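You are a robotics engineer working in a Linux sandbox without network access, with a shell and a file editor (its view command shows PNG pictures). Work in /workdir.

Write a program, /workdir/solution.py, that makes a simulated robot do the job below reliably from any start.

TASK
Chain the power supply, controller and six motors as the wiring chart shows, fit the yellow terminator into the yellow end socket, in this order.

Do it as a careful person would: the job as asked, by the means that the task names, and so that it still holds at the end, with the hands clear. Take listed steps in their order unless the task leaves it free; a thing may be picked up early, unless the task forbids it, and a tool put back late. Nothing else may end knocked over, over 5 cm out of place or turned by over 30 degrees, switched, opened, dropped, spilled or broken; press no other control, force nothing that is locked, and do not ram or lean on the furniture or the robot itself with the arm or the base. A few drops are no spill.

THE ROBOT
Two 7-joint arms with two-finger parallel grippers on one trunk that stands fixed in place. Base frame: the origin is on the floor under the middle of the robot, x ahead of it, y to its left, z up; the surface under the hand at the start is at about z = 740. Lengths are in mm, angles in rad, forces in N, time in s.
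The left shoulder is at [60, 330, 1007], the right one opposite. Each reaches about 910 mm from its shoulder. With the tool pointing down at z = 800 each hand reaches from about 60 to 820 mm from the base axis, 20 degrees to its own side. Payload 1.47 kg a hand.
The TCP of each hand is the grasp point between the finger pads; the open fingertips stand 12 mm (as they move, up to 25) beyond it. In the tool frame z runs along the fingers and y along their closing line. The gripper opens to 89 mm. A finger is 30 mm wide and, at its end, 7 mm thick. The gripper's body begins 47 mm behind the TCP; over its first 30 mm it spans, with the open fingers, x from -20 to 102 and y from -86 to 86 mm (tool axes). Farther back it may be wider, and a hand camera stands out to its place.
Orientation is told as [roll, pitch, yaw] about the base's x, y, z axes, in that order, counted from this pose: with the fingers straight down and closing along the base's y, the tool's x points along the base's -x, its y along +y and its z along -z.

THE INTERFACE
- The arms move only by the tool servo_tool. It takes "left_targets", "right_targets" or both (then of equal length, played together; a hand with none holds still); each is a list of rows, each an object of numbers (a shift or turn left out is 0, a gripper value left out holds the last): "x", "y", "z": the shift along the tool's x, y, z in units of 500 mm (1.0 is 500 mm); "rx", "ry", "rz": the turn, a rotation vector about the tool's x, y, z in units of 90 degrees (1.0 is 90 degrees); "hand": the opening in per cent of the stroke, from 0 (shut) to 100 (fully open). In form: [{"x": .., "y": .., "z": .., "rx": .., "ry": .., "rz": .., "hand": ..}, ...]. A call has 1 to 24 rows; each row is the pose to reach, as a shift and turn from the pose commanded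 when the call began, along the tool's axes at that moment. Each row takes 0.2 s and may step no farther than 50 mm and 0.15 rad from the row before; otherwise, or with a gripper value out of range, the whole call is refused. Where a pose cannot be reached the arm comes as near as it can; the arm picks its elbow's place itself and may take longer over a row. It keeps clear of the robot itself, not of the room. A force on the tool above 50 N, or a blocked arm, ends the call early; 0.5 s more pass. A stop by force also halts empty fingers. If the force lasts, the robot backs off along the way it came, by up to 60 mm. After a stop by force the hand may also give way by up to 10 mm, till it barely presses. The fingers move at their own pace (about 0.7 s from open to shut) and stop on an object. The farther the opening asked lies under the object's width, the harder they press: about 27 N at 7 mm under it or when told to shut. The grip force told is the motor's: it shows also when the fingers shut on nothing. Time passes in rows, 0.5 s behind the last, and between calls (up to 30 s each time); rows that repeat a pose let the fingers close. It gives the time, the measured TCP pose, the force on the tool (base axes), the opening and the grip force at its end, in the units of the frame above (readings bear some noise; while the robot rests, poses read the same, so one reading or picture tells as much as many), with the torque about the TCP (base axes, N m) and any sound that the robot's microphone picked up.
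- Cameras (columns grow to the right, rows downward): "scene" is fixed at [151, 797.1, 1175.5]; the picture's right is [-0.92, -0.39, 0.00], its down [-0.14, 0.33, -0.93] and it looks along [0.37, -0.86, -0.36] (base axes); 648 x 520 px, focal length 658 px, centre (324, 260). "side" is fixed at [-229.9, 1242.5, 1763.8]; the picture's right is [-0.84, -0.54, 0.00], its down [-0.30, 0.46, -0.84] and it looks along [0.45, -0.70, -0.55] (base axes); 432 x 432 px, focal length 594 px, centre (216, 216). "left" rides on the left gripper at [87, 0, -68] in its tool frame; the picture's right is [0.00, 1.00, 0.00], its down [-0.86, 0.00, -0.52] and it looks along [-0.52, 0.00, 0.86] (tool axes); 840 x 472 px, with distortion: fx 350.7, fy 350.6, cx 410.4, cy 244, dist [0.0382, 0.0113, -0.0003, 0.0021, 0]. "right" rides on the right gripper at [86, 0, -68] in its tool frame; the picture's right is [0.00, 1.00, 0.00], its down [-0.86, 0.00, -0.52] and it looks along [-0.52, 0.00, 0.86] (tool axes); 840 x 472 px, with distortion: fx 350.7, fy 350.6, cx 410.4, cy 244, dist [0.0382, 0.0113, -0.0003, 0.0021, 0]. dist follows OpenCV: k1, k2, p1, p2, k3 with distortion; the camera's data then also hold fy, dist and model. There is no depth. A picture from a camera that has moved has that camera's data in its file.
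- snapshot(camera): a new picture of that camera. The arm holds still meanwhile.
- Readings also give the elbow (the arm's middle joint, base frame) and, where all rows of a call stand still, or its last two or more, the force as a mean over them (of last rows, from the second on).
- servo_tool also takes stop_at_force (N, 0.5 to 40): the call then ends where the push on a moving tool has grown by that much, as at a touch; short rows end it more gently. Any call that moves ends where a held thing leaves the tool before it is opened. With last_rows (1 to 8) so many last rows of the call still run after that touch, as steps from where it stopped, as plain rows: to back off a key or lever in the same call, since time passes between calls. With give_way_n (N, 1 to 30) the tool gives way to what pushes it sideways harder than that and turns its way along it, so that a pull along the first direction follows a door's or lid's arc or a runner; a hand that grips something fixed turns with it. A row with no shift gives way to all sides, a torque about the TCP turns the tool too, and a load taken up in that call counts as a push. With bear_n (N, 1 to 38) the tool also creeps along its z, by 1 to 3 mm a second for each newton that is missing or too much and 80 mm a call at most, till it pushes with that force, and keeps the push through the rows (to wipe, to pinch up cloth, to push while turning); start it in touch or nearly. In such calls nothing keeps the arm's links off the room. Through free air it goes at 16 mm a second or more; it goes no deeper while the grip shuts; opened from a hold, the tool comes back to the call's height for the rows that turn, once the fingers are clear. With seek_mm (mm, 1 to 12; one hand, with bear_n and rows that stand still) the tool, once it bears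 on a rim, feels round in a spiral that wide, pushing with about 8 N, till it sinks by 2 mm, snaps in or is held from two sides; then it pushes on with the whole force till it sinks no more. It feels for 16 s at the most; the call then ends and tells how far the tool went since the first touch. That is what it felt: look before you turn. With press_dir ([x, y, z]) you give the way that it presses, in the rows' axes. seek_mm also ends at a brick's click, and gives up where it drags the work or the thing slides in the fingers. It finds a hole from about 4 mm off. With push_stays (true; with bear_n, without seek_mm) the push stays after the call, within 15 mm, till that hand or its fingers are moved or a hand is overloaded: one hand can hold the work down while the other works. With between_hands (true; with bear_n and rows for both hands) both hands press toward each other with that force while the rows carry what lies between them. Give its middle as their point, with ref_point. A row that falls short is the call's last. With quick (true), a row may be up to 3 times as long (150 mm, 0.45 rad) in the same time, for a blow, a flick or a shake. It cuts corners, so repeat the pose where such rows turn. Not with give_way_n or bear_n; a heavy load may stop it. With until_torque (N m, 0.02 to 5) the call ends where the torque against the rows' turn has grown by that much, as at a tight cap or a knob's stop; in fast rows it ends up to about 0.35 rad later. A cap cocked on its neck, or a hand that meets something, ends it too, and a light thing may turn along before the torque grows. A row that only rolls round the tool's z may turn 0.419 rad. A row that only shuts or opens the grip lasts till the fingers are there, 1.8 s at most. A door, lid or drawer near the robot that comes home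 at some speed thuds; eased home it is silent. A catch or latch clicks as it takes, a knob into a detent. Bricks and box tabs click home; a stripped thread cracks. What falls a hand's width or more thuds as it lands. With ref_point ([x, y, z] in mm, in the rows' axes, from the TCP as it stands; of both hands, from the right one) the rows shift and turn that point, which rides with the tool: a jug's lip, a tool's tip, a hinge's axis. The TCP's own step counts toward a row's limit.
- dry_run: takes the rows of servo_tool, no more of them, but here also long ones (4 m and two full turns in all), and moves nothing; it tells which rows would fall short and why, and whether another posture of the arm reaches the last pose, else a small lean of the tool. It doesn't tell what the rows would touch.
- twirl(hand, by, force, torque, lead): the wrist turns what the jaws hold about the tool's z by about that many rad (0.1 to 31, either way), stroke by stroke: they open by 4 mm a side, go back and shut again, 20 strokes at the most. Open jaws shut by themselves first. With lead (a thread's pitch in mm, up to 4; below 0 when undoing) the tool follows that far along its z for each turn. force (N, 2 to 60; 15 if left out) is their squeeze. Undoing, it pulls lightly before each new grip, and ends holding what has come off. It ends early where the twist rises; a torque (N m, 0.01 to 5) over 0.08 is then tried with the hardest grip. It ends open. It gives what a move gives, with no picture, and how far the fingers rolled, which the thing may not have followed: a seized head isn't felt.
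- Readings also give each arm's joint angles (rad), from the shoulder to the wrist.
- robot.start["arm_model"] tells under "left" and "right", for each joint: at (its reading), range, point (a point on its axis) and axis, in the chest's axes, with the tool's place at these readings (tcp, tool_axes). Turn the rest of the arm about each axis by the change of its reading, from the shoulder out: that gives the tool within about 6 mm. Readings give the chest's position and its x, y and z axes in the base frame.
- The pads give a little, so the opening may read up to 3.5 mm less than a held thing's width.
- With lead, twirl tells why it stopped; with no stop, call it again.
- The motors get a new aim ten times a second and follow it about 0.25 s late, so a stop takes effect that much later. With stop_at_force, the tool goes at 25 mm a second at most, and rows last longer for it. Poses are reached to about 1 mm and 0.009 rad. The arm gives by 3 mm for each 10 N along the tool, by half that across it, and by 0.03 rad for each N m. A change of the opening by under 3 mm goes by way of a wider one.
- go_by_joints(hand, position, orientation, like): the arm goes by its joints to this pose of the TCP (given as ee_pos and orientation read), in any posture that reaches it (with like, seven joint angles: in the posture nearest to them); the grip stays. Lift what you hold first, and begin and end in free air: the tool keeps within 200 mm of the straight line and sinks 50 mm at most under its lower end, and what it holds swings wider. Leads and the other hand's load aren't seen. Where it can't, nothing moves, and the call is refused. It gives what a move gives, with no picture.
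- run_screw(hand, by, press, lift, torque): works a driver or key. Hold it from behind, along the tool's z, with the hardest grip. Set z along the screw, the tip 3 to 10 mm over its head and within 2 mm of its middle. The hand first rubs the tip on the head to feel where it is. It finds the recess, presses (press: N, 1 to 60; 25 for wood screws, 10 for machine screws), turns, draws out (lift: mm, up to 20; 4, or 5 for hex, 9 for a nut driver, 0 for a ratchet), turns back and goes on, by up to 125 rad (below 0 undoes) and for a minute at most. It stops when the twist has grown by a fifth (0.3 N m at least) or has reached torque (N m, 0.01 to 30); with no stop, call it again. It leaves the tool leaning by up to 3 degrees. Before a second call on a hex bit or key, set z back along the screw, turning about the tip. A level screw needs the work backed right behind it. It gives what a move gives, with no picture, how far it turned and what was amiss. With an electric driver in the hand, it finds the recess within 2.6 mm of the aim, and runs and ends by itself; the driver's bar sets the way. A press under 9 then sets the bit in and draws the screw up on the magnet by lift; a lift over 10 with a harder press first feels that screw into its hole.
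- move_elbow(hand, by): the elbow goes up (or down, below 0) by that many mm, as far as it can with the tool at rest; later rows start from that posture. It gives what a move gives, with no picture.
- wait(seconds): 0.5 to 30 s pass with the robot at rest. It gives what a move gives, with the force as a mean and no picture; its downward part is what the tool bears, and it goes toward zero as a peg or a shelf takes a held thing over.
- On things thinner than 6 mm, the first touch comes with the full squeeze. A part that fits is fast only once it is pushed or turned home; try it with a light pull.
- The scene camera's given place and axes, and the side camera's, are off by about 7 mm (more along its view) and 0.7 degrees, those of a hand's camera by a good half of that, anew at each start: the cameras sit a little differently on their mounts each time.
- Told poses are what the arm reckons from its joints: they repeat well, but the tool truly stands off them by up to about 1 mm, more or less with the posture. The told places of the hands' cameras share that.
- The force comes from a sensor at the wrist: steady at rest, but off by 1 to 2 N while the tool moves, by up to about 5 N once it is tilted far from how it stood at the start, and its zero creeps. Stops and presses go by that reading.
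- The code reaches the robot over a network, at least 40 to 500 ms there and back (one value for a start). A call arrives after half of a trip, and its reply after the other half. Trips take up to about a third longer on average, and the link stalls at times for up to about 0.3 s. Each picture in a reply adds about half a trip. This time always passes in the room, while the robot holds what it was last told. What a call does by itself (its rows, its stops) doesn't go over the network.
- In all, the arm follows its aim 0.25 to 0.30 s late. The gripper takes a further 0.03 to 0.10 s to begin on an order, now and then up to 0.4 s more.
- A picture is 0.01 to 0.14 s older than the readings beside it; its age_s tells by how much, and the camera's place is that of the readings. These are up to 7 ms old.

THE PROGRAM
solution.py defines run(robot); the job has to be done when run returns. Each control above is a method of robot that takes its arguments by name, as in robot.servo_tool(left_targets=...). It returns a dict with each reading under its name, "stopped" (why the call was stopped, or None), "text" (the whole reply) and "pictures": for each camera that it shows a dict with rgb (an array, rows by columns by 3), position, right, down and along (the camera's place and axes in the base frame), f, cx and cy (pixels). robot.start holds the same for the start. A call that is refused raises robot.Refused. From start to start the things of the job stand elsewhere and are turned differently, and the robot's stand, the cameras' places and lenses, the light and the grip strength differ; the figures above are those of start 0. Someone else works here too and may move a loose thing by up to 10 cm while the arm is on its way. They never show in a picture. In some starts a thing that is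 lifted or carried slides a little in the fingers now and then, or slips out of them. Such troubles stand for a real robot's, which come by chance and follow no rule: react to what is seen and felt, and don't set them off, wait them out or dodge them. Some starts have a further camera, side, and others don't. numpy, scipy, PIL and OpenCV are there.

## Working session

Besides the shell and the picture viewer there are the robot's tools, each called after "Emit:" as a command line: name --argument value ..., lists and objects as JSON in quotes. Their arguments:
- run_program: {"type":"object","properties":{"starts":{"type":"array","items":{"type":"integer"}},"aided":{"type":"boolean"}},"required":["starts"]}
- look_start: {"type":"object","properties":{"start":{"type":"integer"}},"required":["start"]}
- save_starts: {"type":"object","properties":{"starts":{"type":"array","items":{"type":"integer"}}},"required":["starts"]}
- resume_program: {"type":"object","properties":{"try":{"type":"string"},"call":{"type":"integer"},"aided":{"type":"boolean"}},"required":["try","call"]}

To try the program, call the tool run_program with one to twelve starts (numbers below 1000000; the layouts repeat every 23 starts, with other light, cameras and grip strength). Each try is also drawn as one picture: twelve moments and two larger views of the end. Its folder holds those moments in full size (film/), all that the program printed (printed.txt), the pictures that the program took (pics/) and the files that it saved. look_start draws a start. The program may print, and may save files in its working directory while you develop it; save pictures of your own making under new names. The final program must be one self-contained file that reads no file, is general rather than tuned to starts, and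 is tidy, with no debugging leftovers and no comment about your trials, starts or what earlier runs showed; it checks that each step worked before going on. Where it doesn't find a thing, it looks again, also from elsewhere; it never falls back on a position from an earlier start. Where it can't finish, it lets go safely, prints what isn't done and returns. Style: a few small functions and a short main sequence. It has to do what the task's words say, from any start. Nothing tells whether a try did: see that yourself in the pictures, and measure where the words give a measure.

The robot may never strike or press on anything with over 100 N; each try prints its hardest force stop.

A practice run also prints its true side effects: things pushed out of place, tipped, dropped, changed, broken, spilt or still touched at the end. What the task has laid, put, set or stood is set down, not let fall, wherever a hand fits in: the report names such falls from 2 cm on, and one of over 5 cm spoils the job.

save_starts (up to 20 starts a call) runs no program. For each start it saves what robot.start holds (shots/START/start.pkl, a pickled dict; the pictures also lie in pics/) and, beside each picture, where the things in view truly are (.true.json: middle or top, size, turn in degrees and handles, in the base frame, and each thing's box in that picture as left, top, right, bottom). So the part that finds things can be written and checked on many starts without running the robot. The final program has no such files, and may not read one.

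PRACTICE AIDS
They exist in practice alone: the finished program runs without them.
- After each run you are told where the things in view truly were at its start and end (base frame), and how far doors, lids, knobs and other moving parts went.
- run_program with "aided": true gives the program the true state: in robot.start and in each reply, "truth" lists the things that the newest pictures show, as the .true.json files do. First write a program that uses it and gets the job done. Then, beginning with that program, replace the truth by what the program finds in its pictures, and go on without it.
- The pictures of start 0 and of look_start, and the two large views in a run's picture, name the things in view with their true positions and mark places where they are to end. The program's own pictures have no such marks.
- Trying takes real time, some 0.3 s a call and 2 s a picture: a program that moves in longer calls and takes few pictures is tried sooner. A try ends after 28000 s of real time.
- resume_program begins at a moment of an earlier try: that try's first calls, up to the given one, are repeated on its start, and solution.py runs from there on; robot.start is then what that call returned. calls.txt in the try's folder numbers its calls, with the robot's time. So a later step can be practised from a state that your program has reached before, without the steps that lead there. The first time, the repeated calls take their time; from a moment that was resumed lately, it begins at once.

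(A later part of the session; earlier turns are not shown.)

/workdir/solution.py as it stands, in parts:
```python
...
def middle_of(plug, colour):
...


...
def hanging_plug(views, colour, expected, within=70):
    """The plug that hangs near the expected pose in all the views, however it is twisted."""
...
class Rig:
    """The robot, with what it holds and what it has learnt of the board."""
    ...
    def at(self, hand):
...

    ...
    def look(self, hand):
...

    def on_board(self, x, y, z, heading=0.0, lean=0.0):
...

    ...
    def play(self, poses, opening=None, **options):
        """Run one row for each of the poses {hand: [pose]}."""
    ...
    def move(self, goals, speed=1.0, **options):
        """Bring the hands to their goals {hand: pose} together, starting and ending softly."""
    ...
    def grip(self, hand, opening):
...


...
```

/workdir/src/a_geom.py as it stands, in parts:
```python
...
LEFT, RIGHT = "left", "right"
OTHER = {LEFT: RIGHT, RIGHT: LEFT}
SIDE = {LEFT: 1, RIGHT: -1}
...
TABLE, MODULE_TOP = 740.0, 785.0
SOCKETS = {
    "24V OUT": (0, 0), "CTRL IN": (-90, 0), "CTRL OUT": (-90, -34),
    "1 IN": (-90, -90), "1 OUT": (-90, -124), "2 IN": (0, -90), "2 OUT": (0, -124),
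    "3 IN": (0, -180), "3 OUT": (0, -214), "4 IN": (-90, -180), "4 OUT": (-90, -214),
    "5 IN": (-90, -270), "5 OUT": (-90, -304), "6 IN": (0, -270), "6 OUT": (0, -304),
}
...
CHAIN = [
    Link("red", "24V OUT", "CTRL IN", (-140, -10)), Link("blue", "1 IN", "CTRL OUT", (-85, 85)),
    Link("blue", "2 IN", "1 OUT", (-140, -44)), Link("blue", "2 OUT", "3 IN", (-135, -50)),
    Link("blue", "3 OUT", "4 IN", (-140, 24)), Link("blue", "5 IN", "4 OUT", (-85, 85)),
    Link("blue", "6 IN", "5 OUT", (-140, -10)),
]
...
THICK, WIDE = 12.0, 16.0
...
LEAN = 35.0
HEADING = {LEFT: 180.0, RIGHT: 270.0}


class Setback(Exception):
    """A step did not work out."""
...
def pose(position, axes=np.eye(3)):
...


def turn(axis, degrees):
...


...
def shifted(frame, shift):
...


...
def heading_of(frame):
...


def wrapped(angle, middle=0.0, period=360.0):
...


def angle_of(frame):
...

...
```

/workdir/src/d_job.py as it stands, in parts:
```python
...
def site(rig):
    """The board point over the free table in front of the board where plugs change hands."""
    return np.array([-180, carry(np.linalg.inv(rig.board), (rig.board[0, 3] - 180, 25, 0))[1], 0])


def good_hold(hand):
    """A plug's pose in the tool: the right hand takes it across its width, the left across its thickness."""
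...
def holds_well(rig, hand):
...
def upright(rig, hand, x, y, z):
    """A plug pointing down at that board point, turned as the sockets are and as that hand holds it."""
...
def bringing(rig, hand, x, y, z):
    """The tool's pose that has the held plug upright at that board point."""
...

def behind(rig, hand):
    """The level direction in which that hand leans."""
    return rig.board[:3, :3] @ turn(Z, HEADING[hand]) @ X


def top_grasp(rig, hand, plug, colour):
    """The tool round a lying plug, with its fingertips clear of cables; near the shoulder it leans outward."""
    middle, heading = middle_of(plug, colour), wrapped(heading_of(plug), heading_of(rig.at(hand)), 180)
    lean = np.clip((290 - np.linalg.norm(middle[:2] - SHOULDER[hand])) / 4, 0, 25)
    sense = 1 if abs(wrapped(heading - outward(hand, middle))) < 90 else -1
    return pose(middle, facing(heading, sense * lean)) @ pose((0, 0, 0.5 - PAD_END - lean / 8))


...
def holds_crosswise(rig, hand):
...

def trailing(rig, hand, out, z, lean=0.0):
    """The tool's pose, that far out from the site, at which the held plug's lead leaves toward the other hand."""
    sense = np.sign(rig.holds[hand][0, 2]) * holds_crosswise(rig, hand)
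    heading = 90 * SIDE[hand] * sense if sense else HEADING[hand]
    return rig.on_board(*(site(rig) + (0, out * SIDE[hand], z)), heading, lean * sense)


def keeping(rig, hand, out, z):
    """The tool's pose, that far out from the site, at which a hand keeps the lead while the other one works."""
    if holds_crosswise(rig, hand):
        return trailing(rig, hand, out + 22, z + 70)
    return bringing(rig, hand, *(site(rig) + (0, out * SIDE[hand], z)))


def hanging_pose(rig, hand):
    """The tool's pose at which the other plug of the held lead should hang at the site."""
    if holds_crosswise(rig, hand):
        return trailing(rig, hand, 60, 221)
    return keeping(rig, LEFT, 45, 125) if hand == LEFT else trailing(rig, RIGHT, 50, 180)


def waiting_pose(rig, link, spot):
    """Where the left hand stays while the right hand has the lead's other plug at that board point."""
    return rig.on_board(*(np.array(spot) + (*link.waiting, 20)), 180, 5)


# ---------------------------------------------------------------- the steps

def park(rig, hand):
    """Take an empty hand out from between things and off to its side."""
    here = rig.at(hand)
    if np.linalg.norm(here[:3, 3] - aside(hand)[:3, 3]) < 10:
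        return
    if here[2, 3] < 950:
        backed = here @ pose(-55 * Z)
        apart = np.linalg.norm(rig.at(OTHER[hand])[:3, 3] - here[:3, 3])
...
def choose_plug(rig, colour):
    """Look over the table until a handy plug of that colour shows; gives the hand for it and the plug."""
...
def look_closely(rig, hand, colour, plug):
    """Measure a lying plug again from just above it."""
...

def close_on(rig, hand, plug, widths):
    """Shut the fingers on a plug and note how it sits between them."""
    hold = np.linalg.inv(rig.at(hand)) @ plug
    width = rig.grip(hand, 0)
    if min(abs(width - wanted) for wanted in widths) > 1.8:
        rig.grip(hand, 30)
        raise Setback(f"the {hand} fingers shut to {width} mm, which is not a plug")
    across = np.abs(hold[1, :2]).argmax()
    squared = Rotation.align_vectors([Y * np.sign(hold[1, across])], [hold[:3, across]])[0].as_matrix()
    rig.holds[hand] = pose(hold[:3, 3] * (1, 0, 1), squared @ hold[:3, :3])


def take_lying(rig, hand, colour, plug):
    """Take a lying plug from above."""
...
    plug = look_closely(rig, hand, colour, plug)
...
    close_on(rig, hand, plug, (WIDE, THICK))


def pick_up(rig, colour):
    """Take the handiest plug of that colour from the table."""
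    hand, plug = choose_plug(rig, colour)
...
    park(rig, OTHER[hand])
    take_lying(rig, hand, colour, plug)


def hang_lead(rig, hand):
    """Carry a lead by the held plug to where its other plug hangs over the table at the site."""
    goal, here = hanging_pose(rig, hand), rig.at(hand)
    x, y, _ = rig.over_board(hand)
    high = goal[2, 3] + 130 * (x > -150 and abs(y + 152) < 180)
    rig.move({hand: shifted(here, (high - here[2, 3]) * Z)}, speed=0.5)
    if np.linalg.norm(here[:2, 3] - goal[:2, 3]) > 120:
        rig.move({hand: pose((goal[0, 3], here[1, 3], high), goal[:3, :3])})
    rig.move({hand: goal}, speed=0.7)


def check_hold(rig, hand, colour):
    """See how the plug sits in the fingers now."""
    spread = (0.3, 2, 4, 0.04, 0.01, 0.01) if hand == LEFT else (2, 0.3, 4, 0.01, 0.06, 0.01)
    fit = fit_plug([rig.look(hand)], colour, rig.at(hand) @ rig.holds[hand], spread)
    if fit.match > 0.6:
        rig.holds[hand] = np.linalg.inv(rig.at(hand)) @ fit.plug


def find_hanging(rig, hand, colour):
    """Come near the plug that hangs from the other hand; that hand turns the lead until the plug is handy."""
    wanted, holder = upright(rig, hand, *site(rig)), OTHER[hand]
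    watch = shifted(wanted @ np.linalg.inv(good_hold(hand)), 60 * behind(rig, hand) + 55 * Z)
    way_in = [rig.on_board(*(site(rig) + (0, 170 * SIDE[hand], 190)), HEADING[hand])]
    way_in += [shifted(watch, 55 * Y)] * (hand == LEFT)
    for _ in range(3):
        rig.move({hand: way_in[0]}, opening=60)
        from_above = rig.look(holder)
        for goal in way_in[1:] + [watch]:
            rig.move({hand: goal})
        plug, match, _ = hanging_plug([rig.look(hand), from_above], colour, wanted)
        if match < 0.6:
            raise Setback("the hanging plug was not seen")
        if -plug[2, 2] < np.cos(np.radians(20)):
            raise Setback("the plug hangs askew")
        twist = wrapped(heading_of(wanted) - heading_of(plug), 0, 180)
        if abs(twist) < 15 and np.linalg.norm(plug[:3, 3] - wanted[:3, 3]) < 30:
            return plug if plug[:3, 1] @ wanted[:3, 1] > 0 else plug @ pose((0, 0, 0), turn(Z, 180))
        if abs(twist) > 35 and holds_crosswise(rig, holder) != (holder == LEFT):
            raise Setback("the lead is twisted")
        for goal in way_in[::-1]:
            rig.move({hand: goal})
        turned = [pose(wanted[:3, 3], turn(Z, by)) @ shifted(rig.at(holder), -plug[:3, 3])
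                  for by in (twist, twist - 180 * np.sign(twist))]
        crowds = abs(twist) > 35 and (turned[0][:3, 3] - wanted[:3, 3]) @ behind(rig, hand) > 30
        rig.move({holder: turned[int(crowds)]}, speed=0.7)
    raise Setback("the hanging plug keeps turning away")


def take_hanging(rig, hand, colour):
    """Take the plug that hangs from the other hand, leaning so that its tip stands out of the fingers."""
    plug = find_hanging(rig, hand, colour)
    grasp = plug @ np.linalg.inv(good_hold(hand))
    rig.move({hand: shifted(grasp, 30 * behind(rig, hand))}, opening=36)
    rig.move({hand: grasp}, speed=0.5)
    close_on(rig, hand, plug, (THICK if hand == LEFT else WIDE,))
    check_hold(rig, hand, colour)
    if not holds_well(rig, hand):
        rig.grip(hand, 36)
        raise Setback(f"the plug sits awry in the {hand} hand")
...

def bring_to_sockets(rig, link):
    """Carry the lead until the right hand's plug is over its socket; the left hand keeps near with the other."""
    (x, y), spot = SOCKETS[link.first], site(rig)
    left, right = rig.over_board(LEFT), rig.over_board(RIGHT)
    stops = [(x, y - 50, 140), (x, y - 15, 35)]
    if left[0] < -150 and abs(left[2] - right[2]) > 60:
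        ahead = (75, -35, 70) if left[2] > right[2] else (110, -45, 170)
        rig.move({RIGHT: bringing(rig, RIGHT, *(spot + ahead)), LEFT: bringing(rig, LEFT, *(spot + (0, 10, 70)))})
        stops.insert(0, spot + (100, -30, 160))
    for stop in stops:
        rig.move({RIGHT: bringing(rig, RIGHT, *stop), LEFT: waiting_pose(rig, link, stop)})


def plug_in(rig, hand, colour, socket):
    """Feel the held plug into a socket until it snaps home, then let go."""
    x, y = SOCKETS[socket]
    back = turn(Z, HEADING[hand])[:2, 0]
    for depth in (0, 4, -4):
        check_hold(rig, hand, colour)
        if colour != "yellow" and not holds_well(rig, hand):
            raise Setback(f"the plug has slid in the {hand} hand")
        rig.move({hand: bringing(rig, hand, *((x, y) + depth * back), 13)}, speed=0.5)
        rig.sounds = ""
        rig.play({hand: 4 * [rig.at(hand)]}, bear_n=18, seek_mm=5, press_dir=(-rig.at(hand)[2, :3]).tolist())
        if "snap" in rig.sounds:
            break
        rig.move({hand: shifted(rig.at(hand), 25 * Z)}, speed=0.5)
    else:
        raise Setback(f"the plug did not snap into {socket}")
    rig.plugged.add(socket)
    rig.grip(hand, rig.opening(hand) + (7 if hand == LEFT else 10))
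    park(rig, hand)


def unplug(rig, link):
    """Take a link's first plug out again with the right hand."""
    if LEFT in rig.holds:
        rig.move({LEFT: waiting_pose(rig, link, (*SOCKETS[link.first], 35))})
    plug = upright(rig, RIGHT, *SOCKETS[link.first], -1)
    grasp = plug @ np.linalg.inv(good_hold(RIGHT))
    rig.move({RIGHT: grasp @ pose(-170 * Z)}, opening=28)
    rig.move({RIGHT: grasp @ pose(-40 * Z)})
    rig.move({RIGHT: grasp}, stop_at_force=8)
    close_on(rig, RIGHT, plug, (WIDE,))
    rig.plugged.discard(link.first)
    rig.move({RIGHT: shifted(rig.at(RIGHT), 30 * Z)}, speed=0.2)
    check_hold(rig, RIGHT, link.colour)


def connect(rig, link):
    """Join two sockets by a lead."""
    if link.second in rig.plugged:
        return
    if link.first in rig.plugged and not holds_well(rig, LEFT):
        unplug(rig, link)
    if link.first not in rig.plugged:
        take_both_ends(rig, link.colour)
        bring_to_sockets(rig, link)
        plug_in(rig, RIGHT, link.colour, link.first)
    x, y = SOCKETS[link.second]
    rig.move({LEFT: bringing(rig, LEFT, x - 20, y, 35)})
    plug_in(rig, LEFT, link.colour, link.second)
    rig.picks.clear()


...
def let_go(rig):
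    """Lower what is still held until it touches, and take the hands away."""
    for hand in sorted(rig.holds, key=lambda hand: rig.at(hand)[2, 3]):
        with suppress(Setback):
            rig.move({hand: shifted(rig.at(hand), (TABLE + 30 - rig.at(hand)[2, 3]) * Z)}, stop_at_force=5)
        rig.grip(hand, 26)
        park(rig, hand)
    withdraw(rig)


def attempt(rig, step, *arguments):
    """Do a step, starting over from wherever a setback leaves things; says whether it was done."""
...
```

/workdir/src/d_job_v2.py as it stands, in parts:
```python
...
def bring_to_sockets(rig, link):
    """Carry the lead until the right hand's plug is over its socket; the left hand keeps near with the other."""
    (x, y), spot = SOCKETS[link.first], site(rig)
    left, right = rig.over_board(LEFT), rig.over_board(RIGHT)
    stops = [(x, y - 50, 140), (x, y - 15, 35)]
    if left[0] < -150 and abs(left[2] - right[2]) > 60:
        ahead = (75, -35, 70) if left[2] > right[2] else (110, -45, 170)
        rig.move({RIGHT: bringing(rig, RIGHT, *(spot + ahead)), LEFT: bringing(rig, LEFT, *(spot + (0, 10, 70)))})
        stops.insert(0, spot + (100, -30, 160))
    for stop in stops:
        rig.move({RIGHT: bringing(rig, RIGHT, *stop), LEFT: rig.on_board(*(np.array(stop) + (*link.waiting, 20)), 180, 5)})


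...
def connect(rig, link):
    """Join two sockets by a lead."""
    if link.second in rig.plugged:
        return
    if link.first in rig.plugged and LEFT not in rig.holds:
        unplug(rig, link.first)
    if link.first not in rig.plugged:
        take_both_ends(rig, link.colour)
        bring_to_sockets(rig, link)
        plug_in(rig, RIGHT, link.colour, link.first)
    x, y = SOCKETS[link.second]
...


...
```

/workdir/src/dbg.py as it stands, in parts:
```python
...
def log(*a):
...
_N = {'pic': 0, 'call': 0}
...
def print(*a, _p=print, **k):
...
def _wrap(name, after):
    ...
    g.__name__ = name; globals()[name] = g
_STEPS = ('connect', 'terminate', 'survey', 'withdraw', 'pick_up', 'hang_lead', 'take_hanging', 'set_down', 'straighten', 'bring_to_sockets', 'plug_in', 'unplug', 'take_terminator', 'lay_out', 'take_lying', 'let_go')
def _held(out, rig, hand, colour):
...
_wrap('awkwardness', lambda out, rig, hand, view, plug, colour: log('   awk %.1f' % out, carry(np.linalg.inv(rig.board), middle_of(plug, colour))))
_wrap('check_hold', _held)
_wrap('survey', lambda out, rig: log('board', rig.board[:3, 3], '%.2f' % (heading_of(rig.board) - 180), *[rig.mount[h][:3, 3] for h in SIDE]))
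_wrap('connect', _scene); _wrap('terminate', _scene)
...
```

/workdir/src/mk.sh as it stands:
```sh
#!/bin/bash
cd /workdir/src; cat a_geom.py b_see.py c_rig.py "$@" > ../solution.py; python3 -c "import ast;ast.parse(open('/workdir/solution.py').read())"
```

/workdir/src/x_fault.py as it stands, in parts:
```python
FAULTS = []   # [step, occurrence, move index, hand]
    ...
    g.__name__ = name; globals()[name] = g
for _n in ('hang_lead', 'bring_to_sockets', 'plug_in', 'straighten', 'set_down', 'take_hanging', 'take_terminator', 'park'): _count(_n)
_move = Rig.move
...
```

View /workdir/v/t.png

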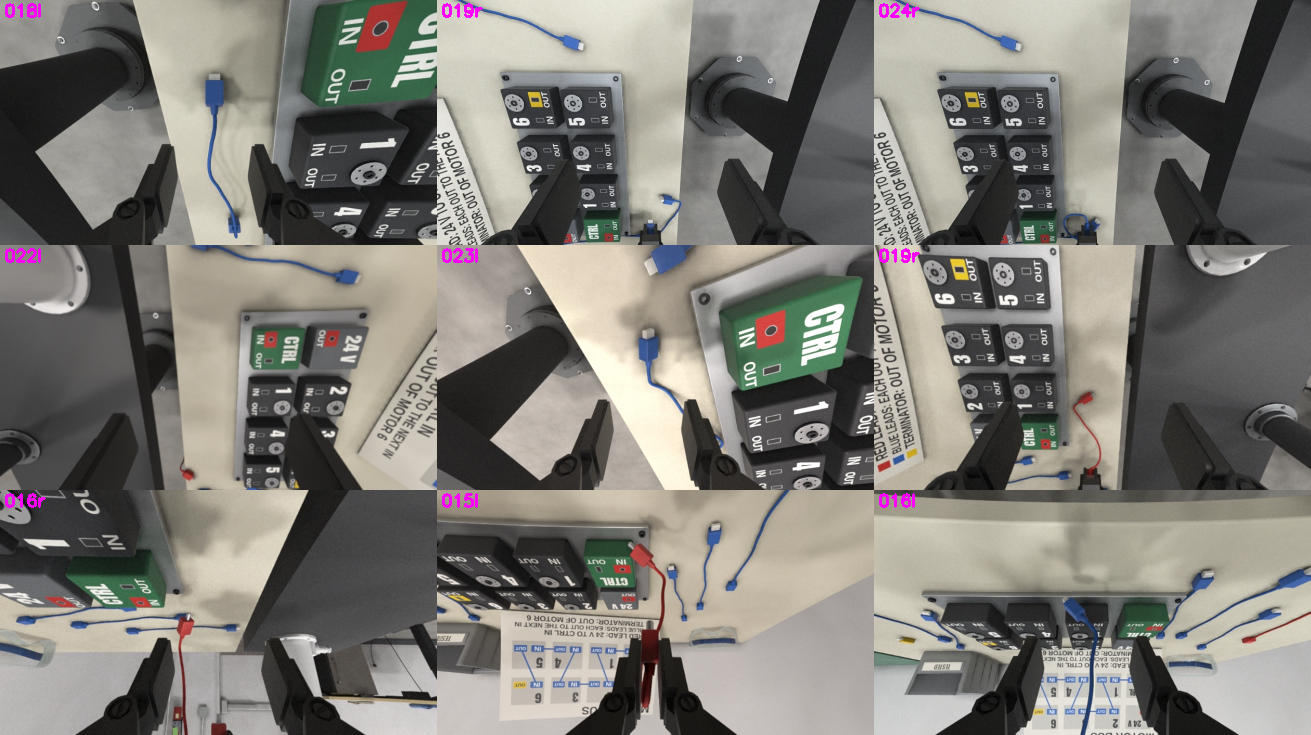

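```bash
cd /workdir/src; cp d_job.py d_job_v3.py; python3 - <<'E'
s=open('d_job.py').read()
def rep(a,b,n=1):
    global s
    assert s.count(a)==n,(s.count(a),a)
    s=s.replace(a,b)
def between(a,b,new):
    global s
    i=s.index(a); j=s.index(b,i)
    s=s[:i]+new+s[j:]

rep('''25, 0))[1], 0])''','''25, 0))[1], 40])''')
between('def trailing(','def waiting_pose(','''def trailing(rig, hand, out, z, lean=0.0):
    """The tool's pose, that far out from the site, at which the held plug's lead leaves toward the other hand."""
    sense = np.sign(rig.holds[hand][0, 2])
    return rig.on_board(*(site(rig) + (0, out * SIDE[hand], z)), 90 * SIDE[hand] * sense, lean * sense)


def hanging_pose(rig, hand):
    """The tool's pose at which the other plug of the held lead should hang at the site."""
    if holds_crosswise(rig, hand):
        return trailing(rig, hand, 60, 221)
    return bringing(rig, LEFT, *(site(rig) + (0, 45, 125))) if hand == LEFT else trailing(rig, RIGHT, 50, 180)


def way_in(rig, hand):
    """The stops by which a hand comes to watch the plug that hangs at the site."""
    watch = shifted(upright(rig, hand, *site(rig)) @ np.linalg.inv(good_hold(hand)), 60 * own_axes(rig, hand)[:, 0] + 55 * Z)
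    outside = rig.on_board(*(site(rig) + (0, 170 * SIDE[hand], 190)), HEADING[hand])
    return [outside] + [shifted(watch, 55 * Y)] * (hand == LEFT) + [watch]


def reaching(rig, hand, colour, middle, skew):
    """The tool round a hanging plug's middle, following the plug's skew as far as there is room."""
    follow = Rotation.from_rotvec(own_axes(rig, hand) @ np.clip(skew, *LEEWAY), degrees=True).as_matrix()
    usual = rig.on_board(0, 0, 0, HEADING[hand], LEAN)[:3, :3]
    return pose(middle, follow @ usual) @ pose(-middle_of(good_hold(hand), colour))


def untwisting(rig, holder, twist):
    """By how much the hand that holds a hanging lead can turn against its twist."""
    least, most = (-15, 125) if holder == RIGHT else (-100, 45) if holds_crosswise(rig, LEFT) else (-35, 25)
    turned = wrapped(heading_of(rig.at(holder)) - heading_of(hanging_pose(rig, holder)))
    return np.clip(wrapped(turned - twist, (least + most) / 2, 180), least, most) - turned


''')
between('def behind(','def top_grasp(','''def own_axes(rig, hand):
    """Level axes for a hand's usual pose: the way it leans, its closing line, and up."""
    return rig.board[:3, :3] @ turn(Z, HEADING[hand])


''')
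rep('''def close_on(rig, hand, plug, widths):''','''def close_on(rig, hand, plug, least, most):''')
rep('''    if min(abs(width - wanted) for wanted in widths) > 1.8:''','''    if not least - 1.8 < width < most + 1.8:''')
rep('close_on(rig, hand, plug, (WIDE, THICK))','close_on(rig, hand, plug, THICK, np.hypot(THICK, WIDE))')
s=s.replace('close_on(rig, RIGHT, plug, (WIDE,))','close_on(rig, RIGHT, plug, WIDE, WIDE)')
between('def take_lying(','def hang_lead(','''def pick_up(rig, colour):
    """Take the handiest lying plug of that colour from above."""
    hand, plug = choose_plug(rig, colour)
    rig.picks.append(middle_of(plug, colour))
    park(rig, OTHER[hand])
    rig.move({hand: shifted(top_grasp(rig, hand, plug, colour), 200 * Z)})
    plug = look_closely(rig, hand, colour, plug)
    rig.move({hand: shifted(top_grasp(rig, hand, plug, colour), 18 * Z)}, opening=28)
    rig.move({hand: top_grasp(rig, hand, plug, colour)}, stop_at_force=8)
    close_on(rig, hand, plug, THICK, np.hypot(THICK, WIDE))


''')
rep('high = goal[2, 3] + 130 *','high = goal[2, 3] + 90 *')
rep('''    if fit.match > 0.6:
        rig.holds[hand] = np.linalg.inv(rig.at(hand)) @ fit.plug
''','''    if fit.match > 0.6:
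        rig.holds[hand] = np.linalg.inv(rig.at(hand)) @ fit.plug
    if colour != "yellow" and not holds_well(rig, hand):
        rig.grip(hand, 30)
        raise Setback(f"the plug sat awry in the {hand} hand")
''')
between('def find_hanging(','def bring_to_sockets(','''def find_hanging(rig, hand, colour):
    """Come near the plug that hangs from the other hand; gives its pose and its skew about this hand's own axes."""
    wanted, axes = upright(rig, hand, *site(rig)), own_axes(rig, hand)
    outside, *stops = way_in(rig, hand)
    rig.move({hand: outside}, opening=60)
    from_above = rig.look(OTHER[hand])
    for stop in stops:
        rig.move({hand: stop})
    plug, match, _ = hanging_plug([rig.look(hand), from_above], colour, wanted)
    if match < 0.6:
        raise Setback("the hanging plug was not seen")
    plug = min(plug, plug @ pose((0, 0, 0), turn(Z, 180)), key=lambda either: angle_of(wanted.T @ either))
    return plug, Rotation.from_matrix(axes.T @ plug[:3, :3] @ wanted[:3, :3].T @ axes).as_rotvec(degrees=True)


def come_up_to(rig, hand, grasp, opening):
    rig.move({hand: shifted(grasp, 32 * own_axes(rig, hand)[:, 0])}, opening=opening)
    rig.move({hand: grasp}, speed=0.5)


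def bend_straight(rig, hand, colour, middle, skew):
    """Pinch a plug that hangs askew and turn it past upright, since its lead springs back a little."""
    deeper = pose(7 * Z)
    come_up_to(rig, hand, reaching(rig, hand, colour, middle, skew) @ deeper, 56)
    rig.grip(hand, 0)
    rig.move({hand: reaching(rig, hand, colour, middle - 8 * Z, -22 * skew / np.linalg.norm(skew)) @ deeper}, speed=0.4)
    rig.grip(hand, 45)
    rig.move({hand: shifted(rig.at(hand), 40 * own_axes(rig, hand)[:, 0])})


def present_plug(rig, hand, colour):
    """Work the plug that hangs from the other hand round until it is handy for this one; gives it and its skew."""
    holder, place = OTHER[hand], middle_of(upright(rig, hand, *site(rig)), colour)
    for _ in range(10):
        plug, skew = find_hanging(rig, hand, colour)
        middle, by = middle_of(plug, colour), untwisting(rig, holder, skew[2])
        holder_moves = np.linalg.norm(middle - place) > 25 or min(abs(skew[2]), abs(by)) > 15
        if not holder_moves and np.linalg.norm(skew - np.clip(skew, *LEEWAY)) < 5:
            return plug, skew
        if not holder_moves:
            bend_straight(rig, hand, colour, middle, skew)
        for stop in way_in(rig, hand)[::-1]:
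            rig.move({hand: stop})
        if holder_moves:
            rig.move({holder: pose(place, turn(Z, by)) @ shifted(rig.at(holder), -middle)}, speed=0.7)
    raise Setback("the plug keeps hanging askew")


def take_hanging(rig, hand, colour):
    """Take the plug that hangs from the other hand, leaning so that its tip stands out of the fingers."""
    plug, skew = present_plug(rig, hand, colour)
    come_up_to(rig, hand, reaching(rig, hand, colour, middle_of(plug, colour), skew), 36)
    width = THICK if hand == LEFT else WIDE
    close_on(rig, hand, plug, width, width)
    check_hold(rig, hand, colour)


def put_down(rig, hand):
    """Lay this hand's plug on the table while the other hand keeps the lead."""
    (x, y, z), keeper = site(rig), OTHER[hand]
    low = trailing(rig, hand, 108 - 18 * SIDE[hand], TABLE + 37 - MODULE_TOP - z, 22)
    clear, kept = trailing(rig, hand, 170, 180), bringing(rig, keeper, x, y - 18 + 27 * SIDE[keeper], 0)
    rig.move({hand: shifted(low, (130 + z) * Z), keeper: shifted(kept, z * Z)})
    rig.move({hand: shifted(low, 14 * Z), keeper: kept})
    rig.play({hand: [low]}, stop_at_force=5)
    rig.grip(hand, 36)
    rig.move({hand: shifted(low, 40 * Z)})
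    rig.move({hand: clear})


def take_both_ends(rig, colour):
    """Pass a lead from hand to hand until each holds one of its plugs ready for a socket."""
    while not (holds_well(rig, LEFT) and holds_well(rig, RIGHT)):
        if not rig.holds:
            pick_up(rig, colour)
        elif len(rig.holds) == 1:
            holder, = rig.holds
            hang_lead(rig, holder)
            take_hanging(rig, OTHER[holder], colour)
        else:
            put_down(rig, RIGHT if holds_well(rig, LEFT) else LEFT)


''')
rep('''        if colour != "yellow" and not holds_well(rig, hand):
            raise Setback(f"the plug has slid in the {hand} hand")
''','')
rep('''    if LEFT in rig.holds:
        rig.move({LEFT: waiting_pose(rig, link, (*SOCKETS[link.first], 35))})
''','')
rep('''    check_hold(rig, RIGHT, link.colour)
''','')
rep('if link.first in rig.plugged and not holds_well(rig, LEFT):','if link.first in rig.plugged and LEFT not in rig.holds:')
between('def waiting_pose(','# ---------------------------------------------------------------- the steps','')
rep('LEFT: waiting_pose(rig, link, stop)})','LEFT: rig.on_board(*(np.array(stop) + (*link.waiting, 20)), 180, 5)})')
rep('''            rig.move({hand: shifted(rig.at(hand), (TABLE + 30 - rig.at(hand)[2, 3]) * Z)}, stop_at_force=5)''',
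'''            rig.move({hand: shifted(rig.at(hand), (0, 130 * SIDE[hand], TABLE + 30 - rig.at(hand)[2, 3]))}, stop_at_force=5)''')
open('d_job.py','w').write(s)

s=open('a_geom.py').read()
rep('''HEADING = {LEFT: 180.0, RIGHT: 270.0}
''','''HEADING = {LEFT: 180.0, RIGHT: 270.0}
# How far a hand may turn from its usual pose, about its own axes, while the other hand is right above it.
LEEWAY = ((-22, -10, -27), (22, 22, 27))
''')
open('a_geom.py','w').write(s)

s=open('dbg.py').read()
s=s.replace("'set_down', 'straighten', ","'put_down', 'bend_straight', ").replace(" 'lay_out', 'take_lying',","")
rep("_wrap('check_hold', _held)","_wrap('check_hold', _held)\n_wrap('find_hanging', lambda out, *a: log('SKEW', out[1].round()))")
s+='''
_run = run
def run(robot):
    try: _run(robot)
    except Abort as e: print('ABORT', e)
'''
open('dbg.py','w').write(s)
s=open('x_fault.py').read().replace("'straighten', 'set_down'","'put_down'"); open('x_fault.py','w').write(s)
E
cat > x_test.py <<'E'

def _run(robot):
    rig = Rig(robot); _N['limit'] = 480
    attempt(rig, survey)
    key = round((rig.board[0, 3] - 437) / 50), round((rig.board[1, 3] - 32) / 50)
    links = [0]
    if key == (5, 1): links = [1]
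    elif key == (0, 0): FAULTS.append(['bring_to_sockets', 1, 3, RIGHT])
    elif key == (0, 3): FAULTS.append(['bring_to_sockets', 1, 3, LEFT]); FAULTS.append(['plug_in', 1, 1, RIGHT])
    elif key == (1, 4): FAULTS.append(['hang_lead', 2, 2, RIGHT])
    elif key == (4, 2): FAULTS.append(['bring_to_sockets', 1, 3, LEFT]); FAULTS.append(['plug_in', 1, 1, RIGHT]); links = [1]
    else: FAULTS.append(['bring_to_sockets', 1, 4, RIGHT]); FAULTS.append(['hang_lead', 3, 3, LEFT]); links = [1]
    if all(attempt(rig, connect, CHAIN[i]) for i in links) and key == (0, 0):
        attempt(rig, terminate, "6 OUT")
    attempt(rig, let_go)
E
./mk.sh d_job.py dbg.py x_fault.py x_test.py; python3 -m pyflakes ../solution.py 2>/dev/null | head; cd ..; python3 -c "
import solution" ; rm -f log.txt states.bin; grep -n "behind(" src/d_job.py
cat > dev/sum.sh <<'E'
#!/bin/bash
# sum.sh rundir [maxchars]
grep -v '^  #\|pic \|awk \|^close\|withdraw\|^SETB\|^>> survey\|^>> connect\|^board' $1/log.txt | sed -e 's/ | err.*//' -e 's/\(blue\|red\|yellow\) at \[[^]]*\]//' -e 's/^held \(.\)[a-z]* off.*match/held \1 m/' -e 's/^hang off \(\[[^]]*\]\).*match/hang \1 m/' -e 's/  */ /g' -e 's/PRINT Setback in [a-z_]*:/!!/' -e 's/ \(blue\|red\) #/ #/' -e 's/bring_to_sockets/bring/' -e 's/take_hanging/take/' -e 's/ [0-9]*s heard://'| cut -c1-130 | tr '\n' ';' | sed -e 's/;>> /; /g' | cut -c1-${2:-2500}; echo
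E
chmod +x dev/sum.sh
```

```text
(no output)
```

```bash
cd /workdir; ls src runs | head -80; wc -l src/*.py solution.py; cat src/x_fault.py src/x_test.py
```

```text
runs:
003_start0
004_start0
005_start0
006_start0
007_start0
008_start1
008_start10
008_start2
008_start3
008_start4
008_start5
008_start6
008_start7
008_start8
008_start9
009_start0
009_start12
009_start15
009_start17
009_start19
010_start0
011_start0
011_start15
011_start17
011_start19
012_start0
013_start0
014_start0
015_start0
015_start12
015_start15
015_start17
015_start19
015_start5
016_start0
016_start12
016_start15
016_start17
016_start19
016_start5
017_start12
017_start15
017_start17
017_start19
017_start4
017_start5

src:
a_geom.py
b_see.py
c_rig.py
d_job.py
d_job_v1.py
d_job_v2.py
d_job_v3.py
dbg.py
e7.py
e8.py
e9.py
mk.sh
x_fault.py
x_test.py
   104 src/a_geom.py
   223 src/b_see.py
    96 src/c_rig.py
   435 src/d_job.py
   322 src/d_job_v1.py
   377 src/d_job_v2.py
   460 src/d_job_v3.py
    86 src/dbg.py
    32 src/e7.py
     7 src/e8.py
    19 src/e9.py
    20 src/x_fault.py
    15 src/x_test.py
   979 solution.py
  3175 total

FAULTS = []   # [step, occurrence, move index, hand]
_cur = {}
def _count(name):
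    f = globals()[name]
    def g(*a, **k):
        _cur[name] = _cur.get(name, 0) + 1; _cur['now'] = (name, _cur[name]); _cur['moves'] = 0
        return f(*a, **k)
    g.__name__ = name; globals()[name] = g
for _n in ('hang_lead', 'bring_to_sockets', 'plug_in', 'put_down', 'take_hanging', 'take_terminator', 'park'): _count(_n)
_move = Rig.move
def _move2(self, *a, **k):
    now = _cur.get('now'); _move(self, *a, **k); _cur['moves'] = _cur.get('moves', 0) + 1
    for f in list(FAULTS):
        if tuple(f[:2]) == now and f[2] == _cur['moves']:
            FAULTS.remove(f); hand = f[3] if f[3] in self.holds else list(self.holds)[0]
            log('FAULT', f, hand)
            self.robot.servo_tool(**{hand + '_targets': [{'hand': 34}] * 4}); _N['call'] += 1
            self.call('servo_tool', **{hand + '_targets': [{'hand': 5}] * 3})
Rig.move = _move2

def _run(robot):
    rig = Rig(robot); _N['limit'] = 480
    attempt(rig, survey)
    key = round((rig.board[0, 3] - 437) / 50), round((rig.board[1, 3] - 32) / 50)
    links = [0]
    if key == (5, 1): links = [1]
    elif key == (0, 0): FAULTS.append(['bring_to_sockets', 1, 3, RIGHT])
    elif key == (0, 3): FAULTS.append(['bring_to_sockets', 1, 3, LEFT]); FAULTS.append(['plug_in', 1, 1, RIGHT])
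    elif key == (1, 4): FAULTS.append(['hang_lead', 2, 2, RIGHT])
    elif key == (4, 2): FAULTS.append(['bring_to_sockets', 1, 3, LEFT]); FAULTS.append(['plug_in', 1, 1, RIGHT]); links = [1]
    else: FAULTS.append(['bring_to_sockets', 1, 4, RIGHT]); FAULTS.append(['hang_lead', 3, 3, LEFT]); links = [1]
    if all(attempt(rig, connect, CHAIN[i]) for i in links) and key == (0, 0):
        attempt(rig, terminate, "6 OUT")
    attempt(rig, let_go)
```

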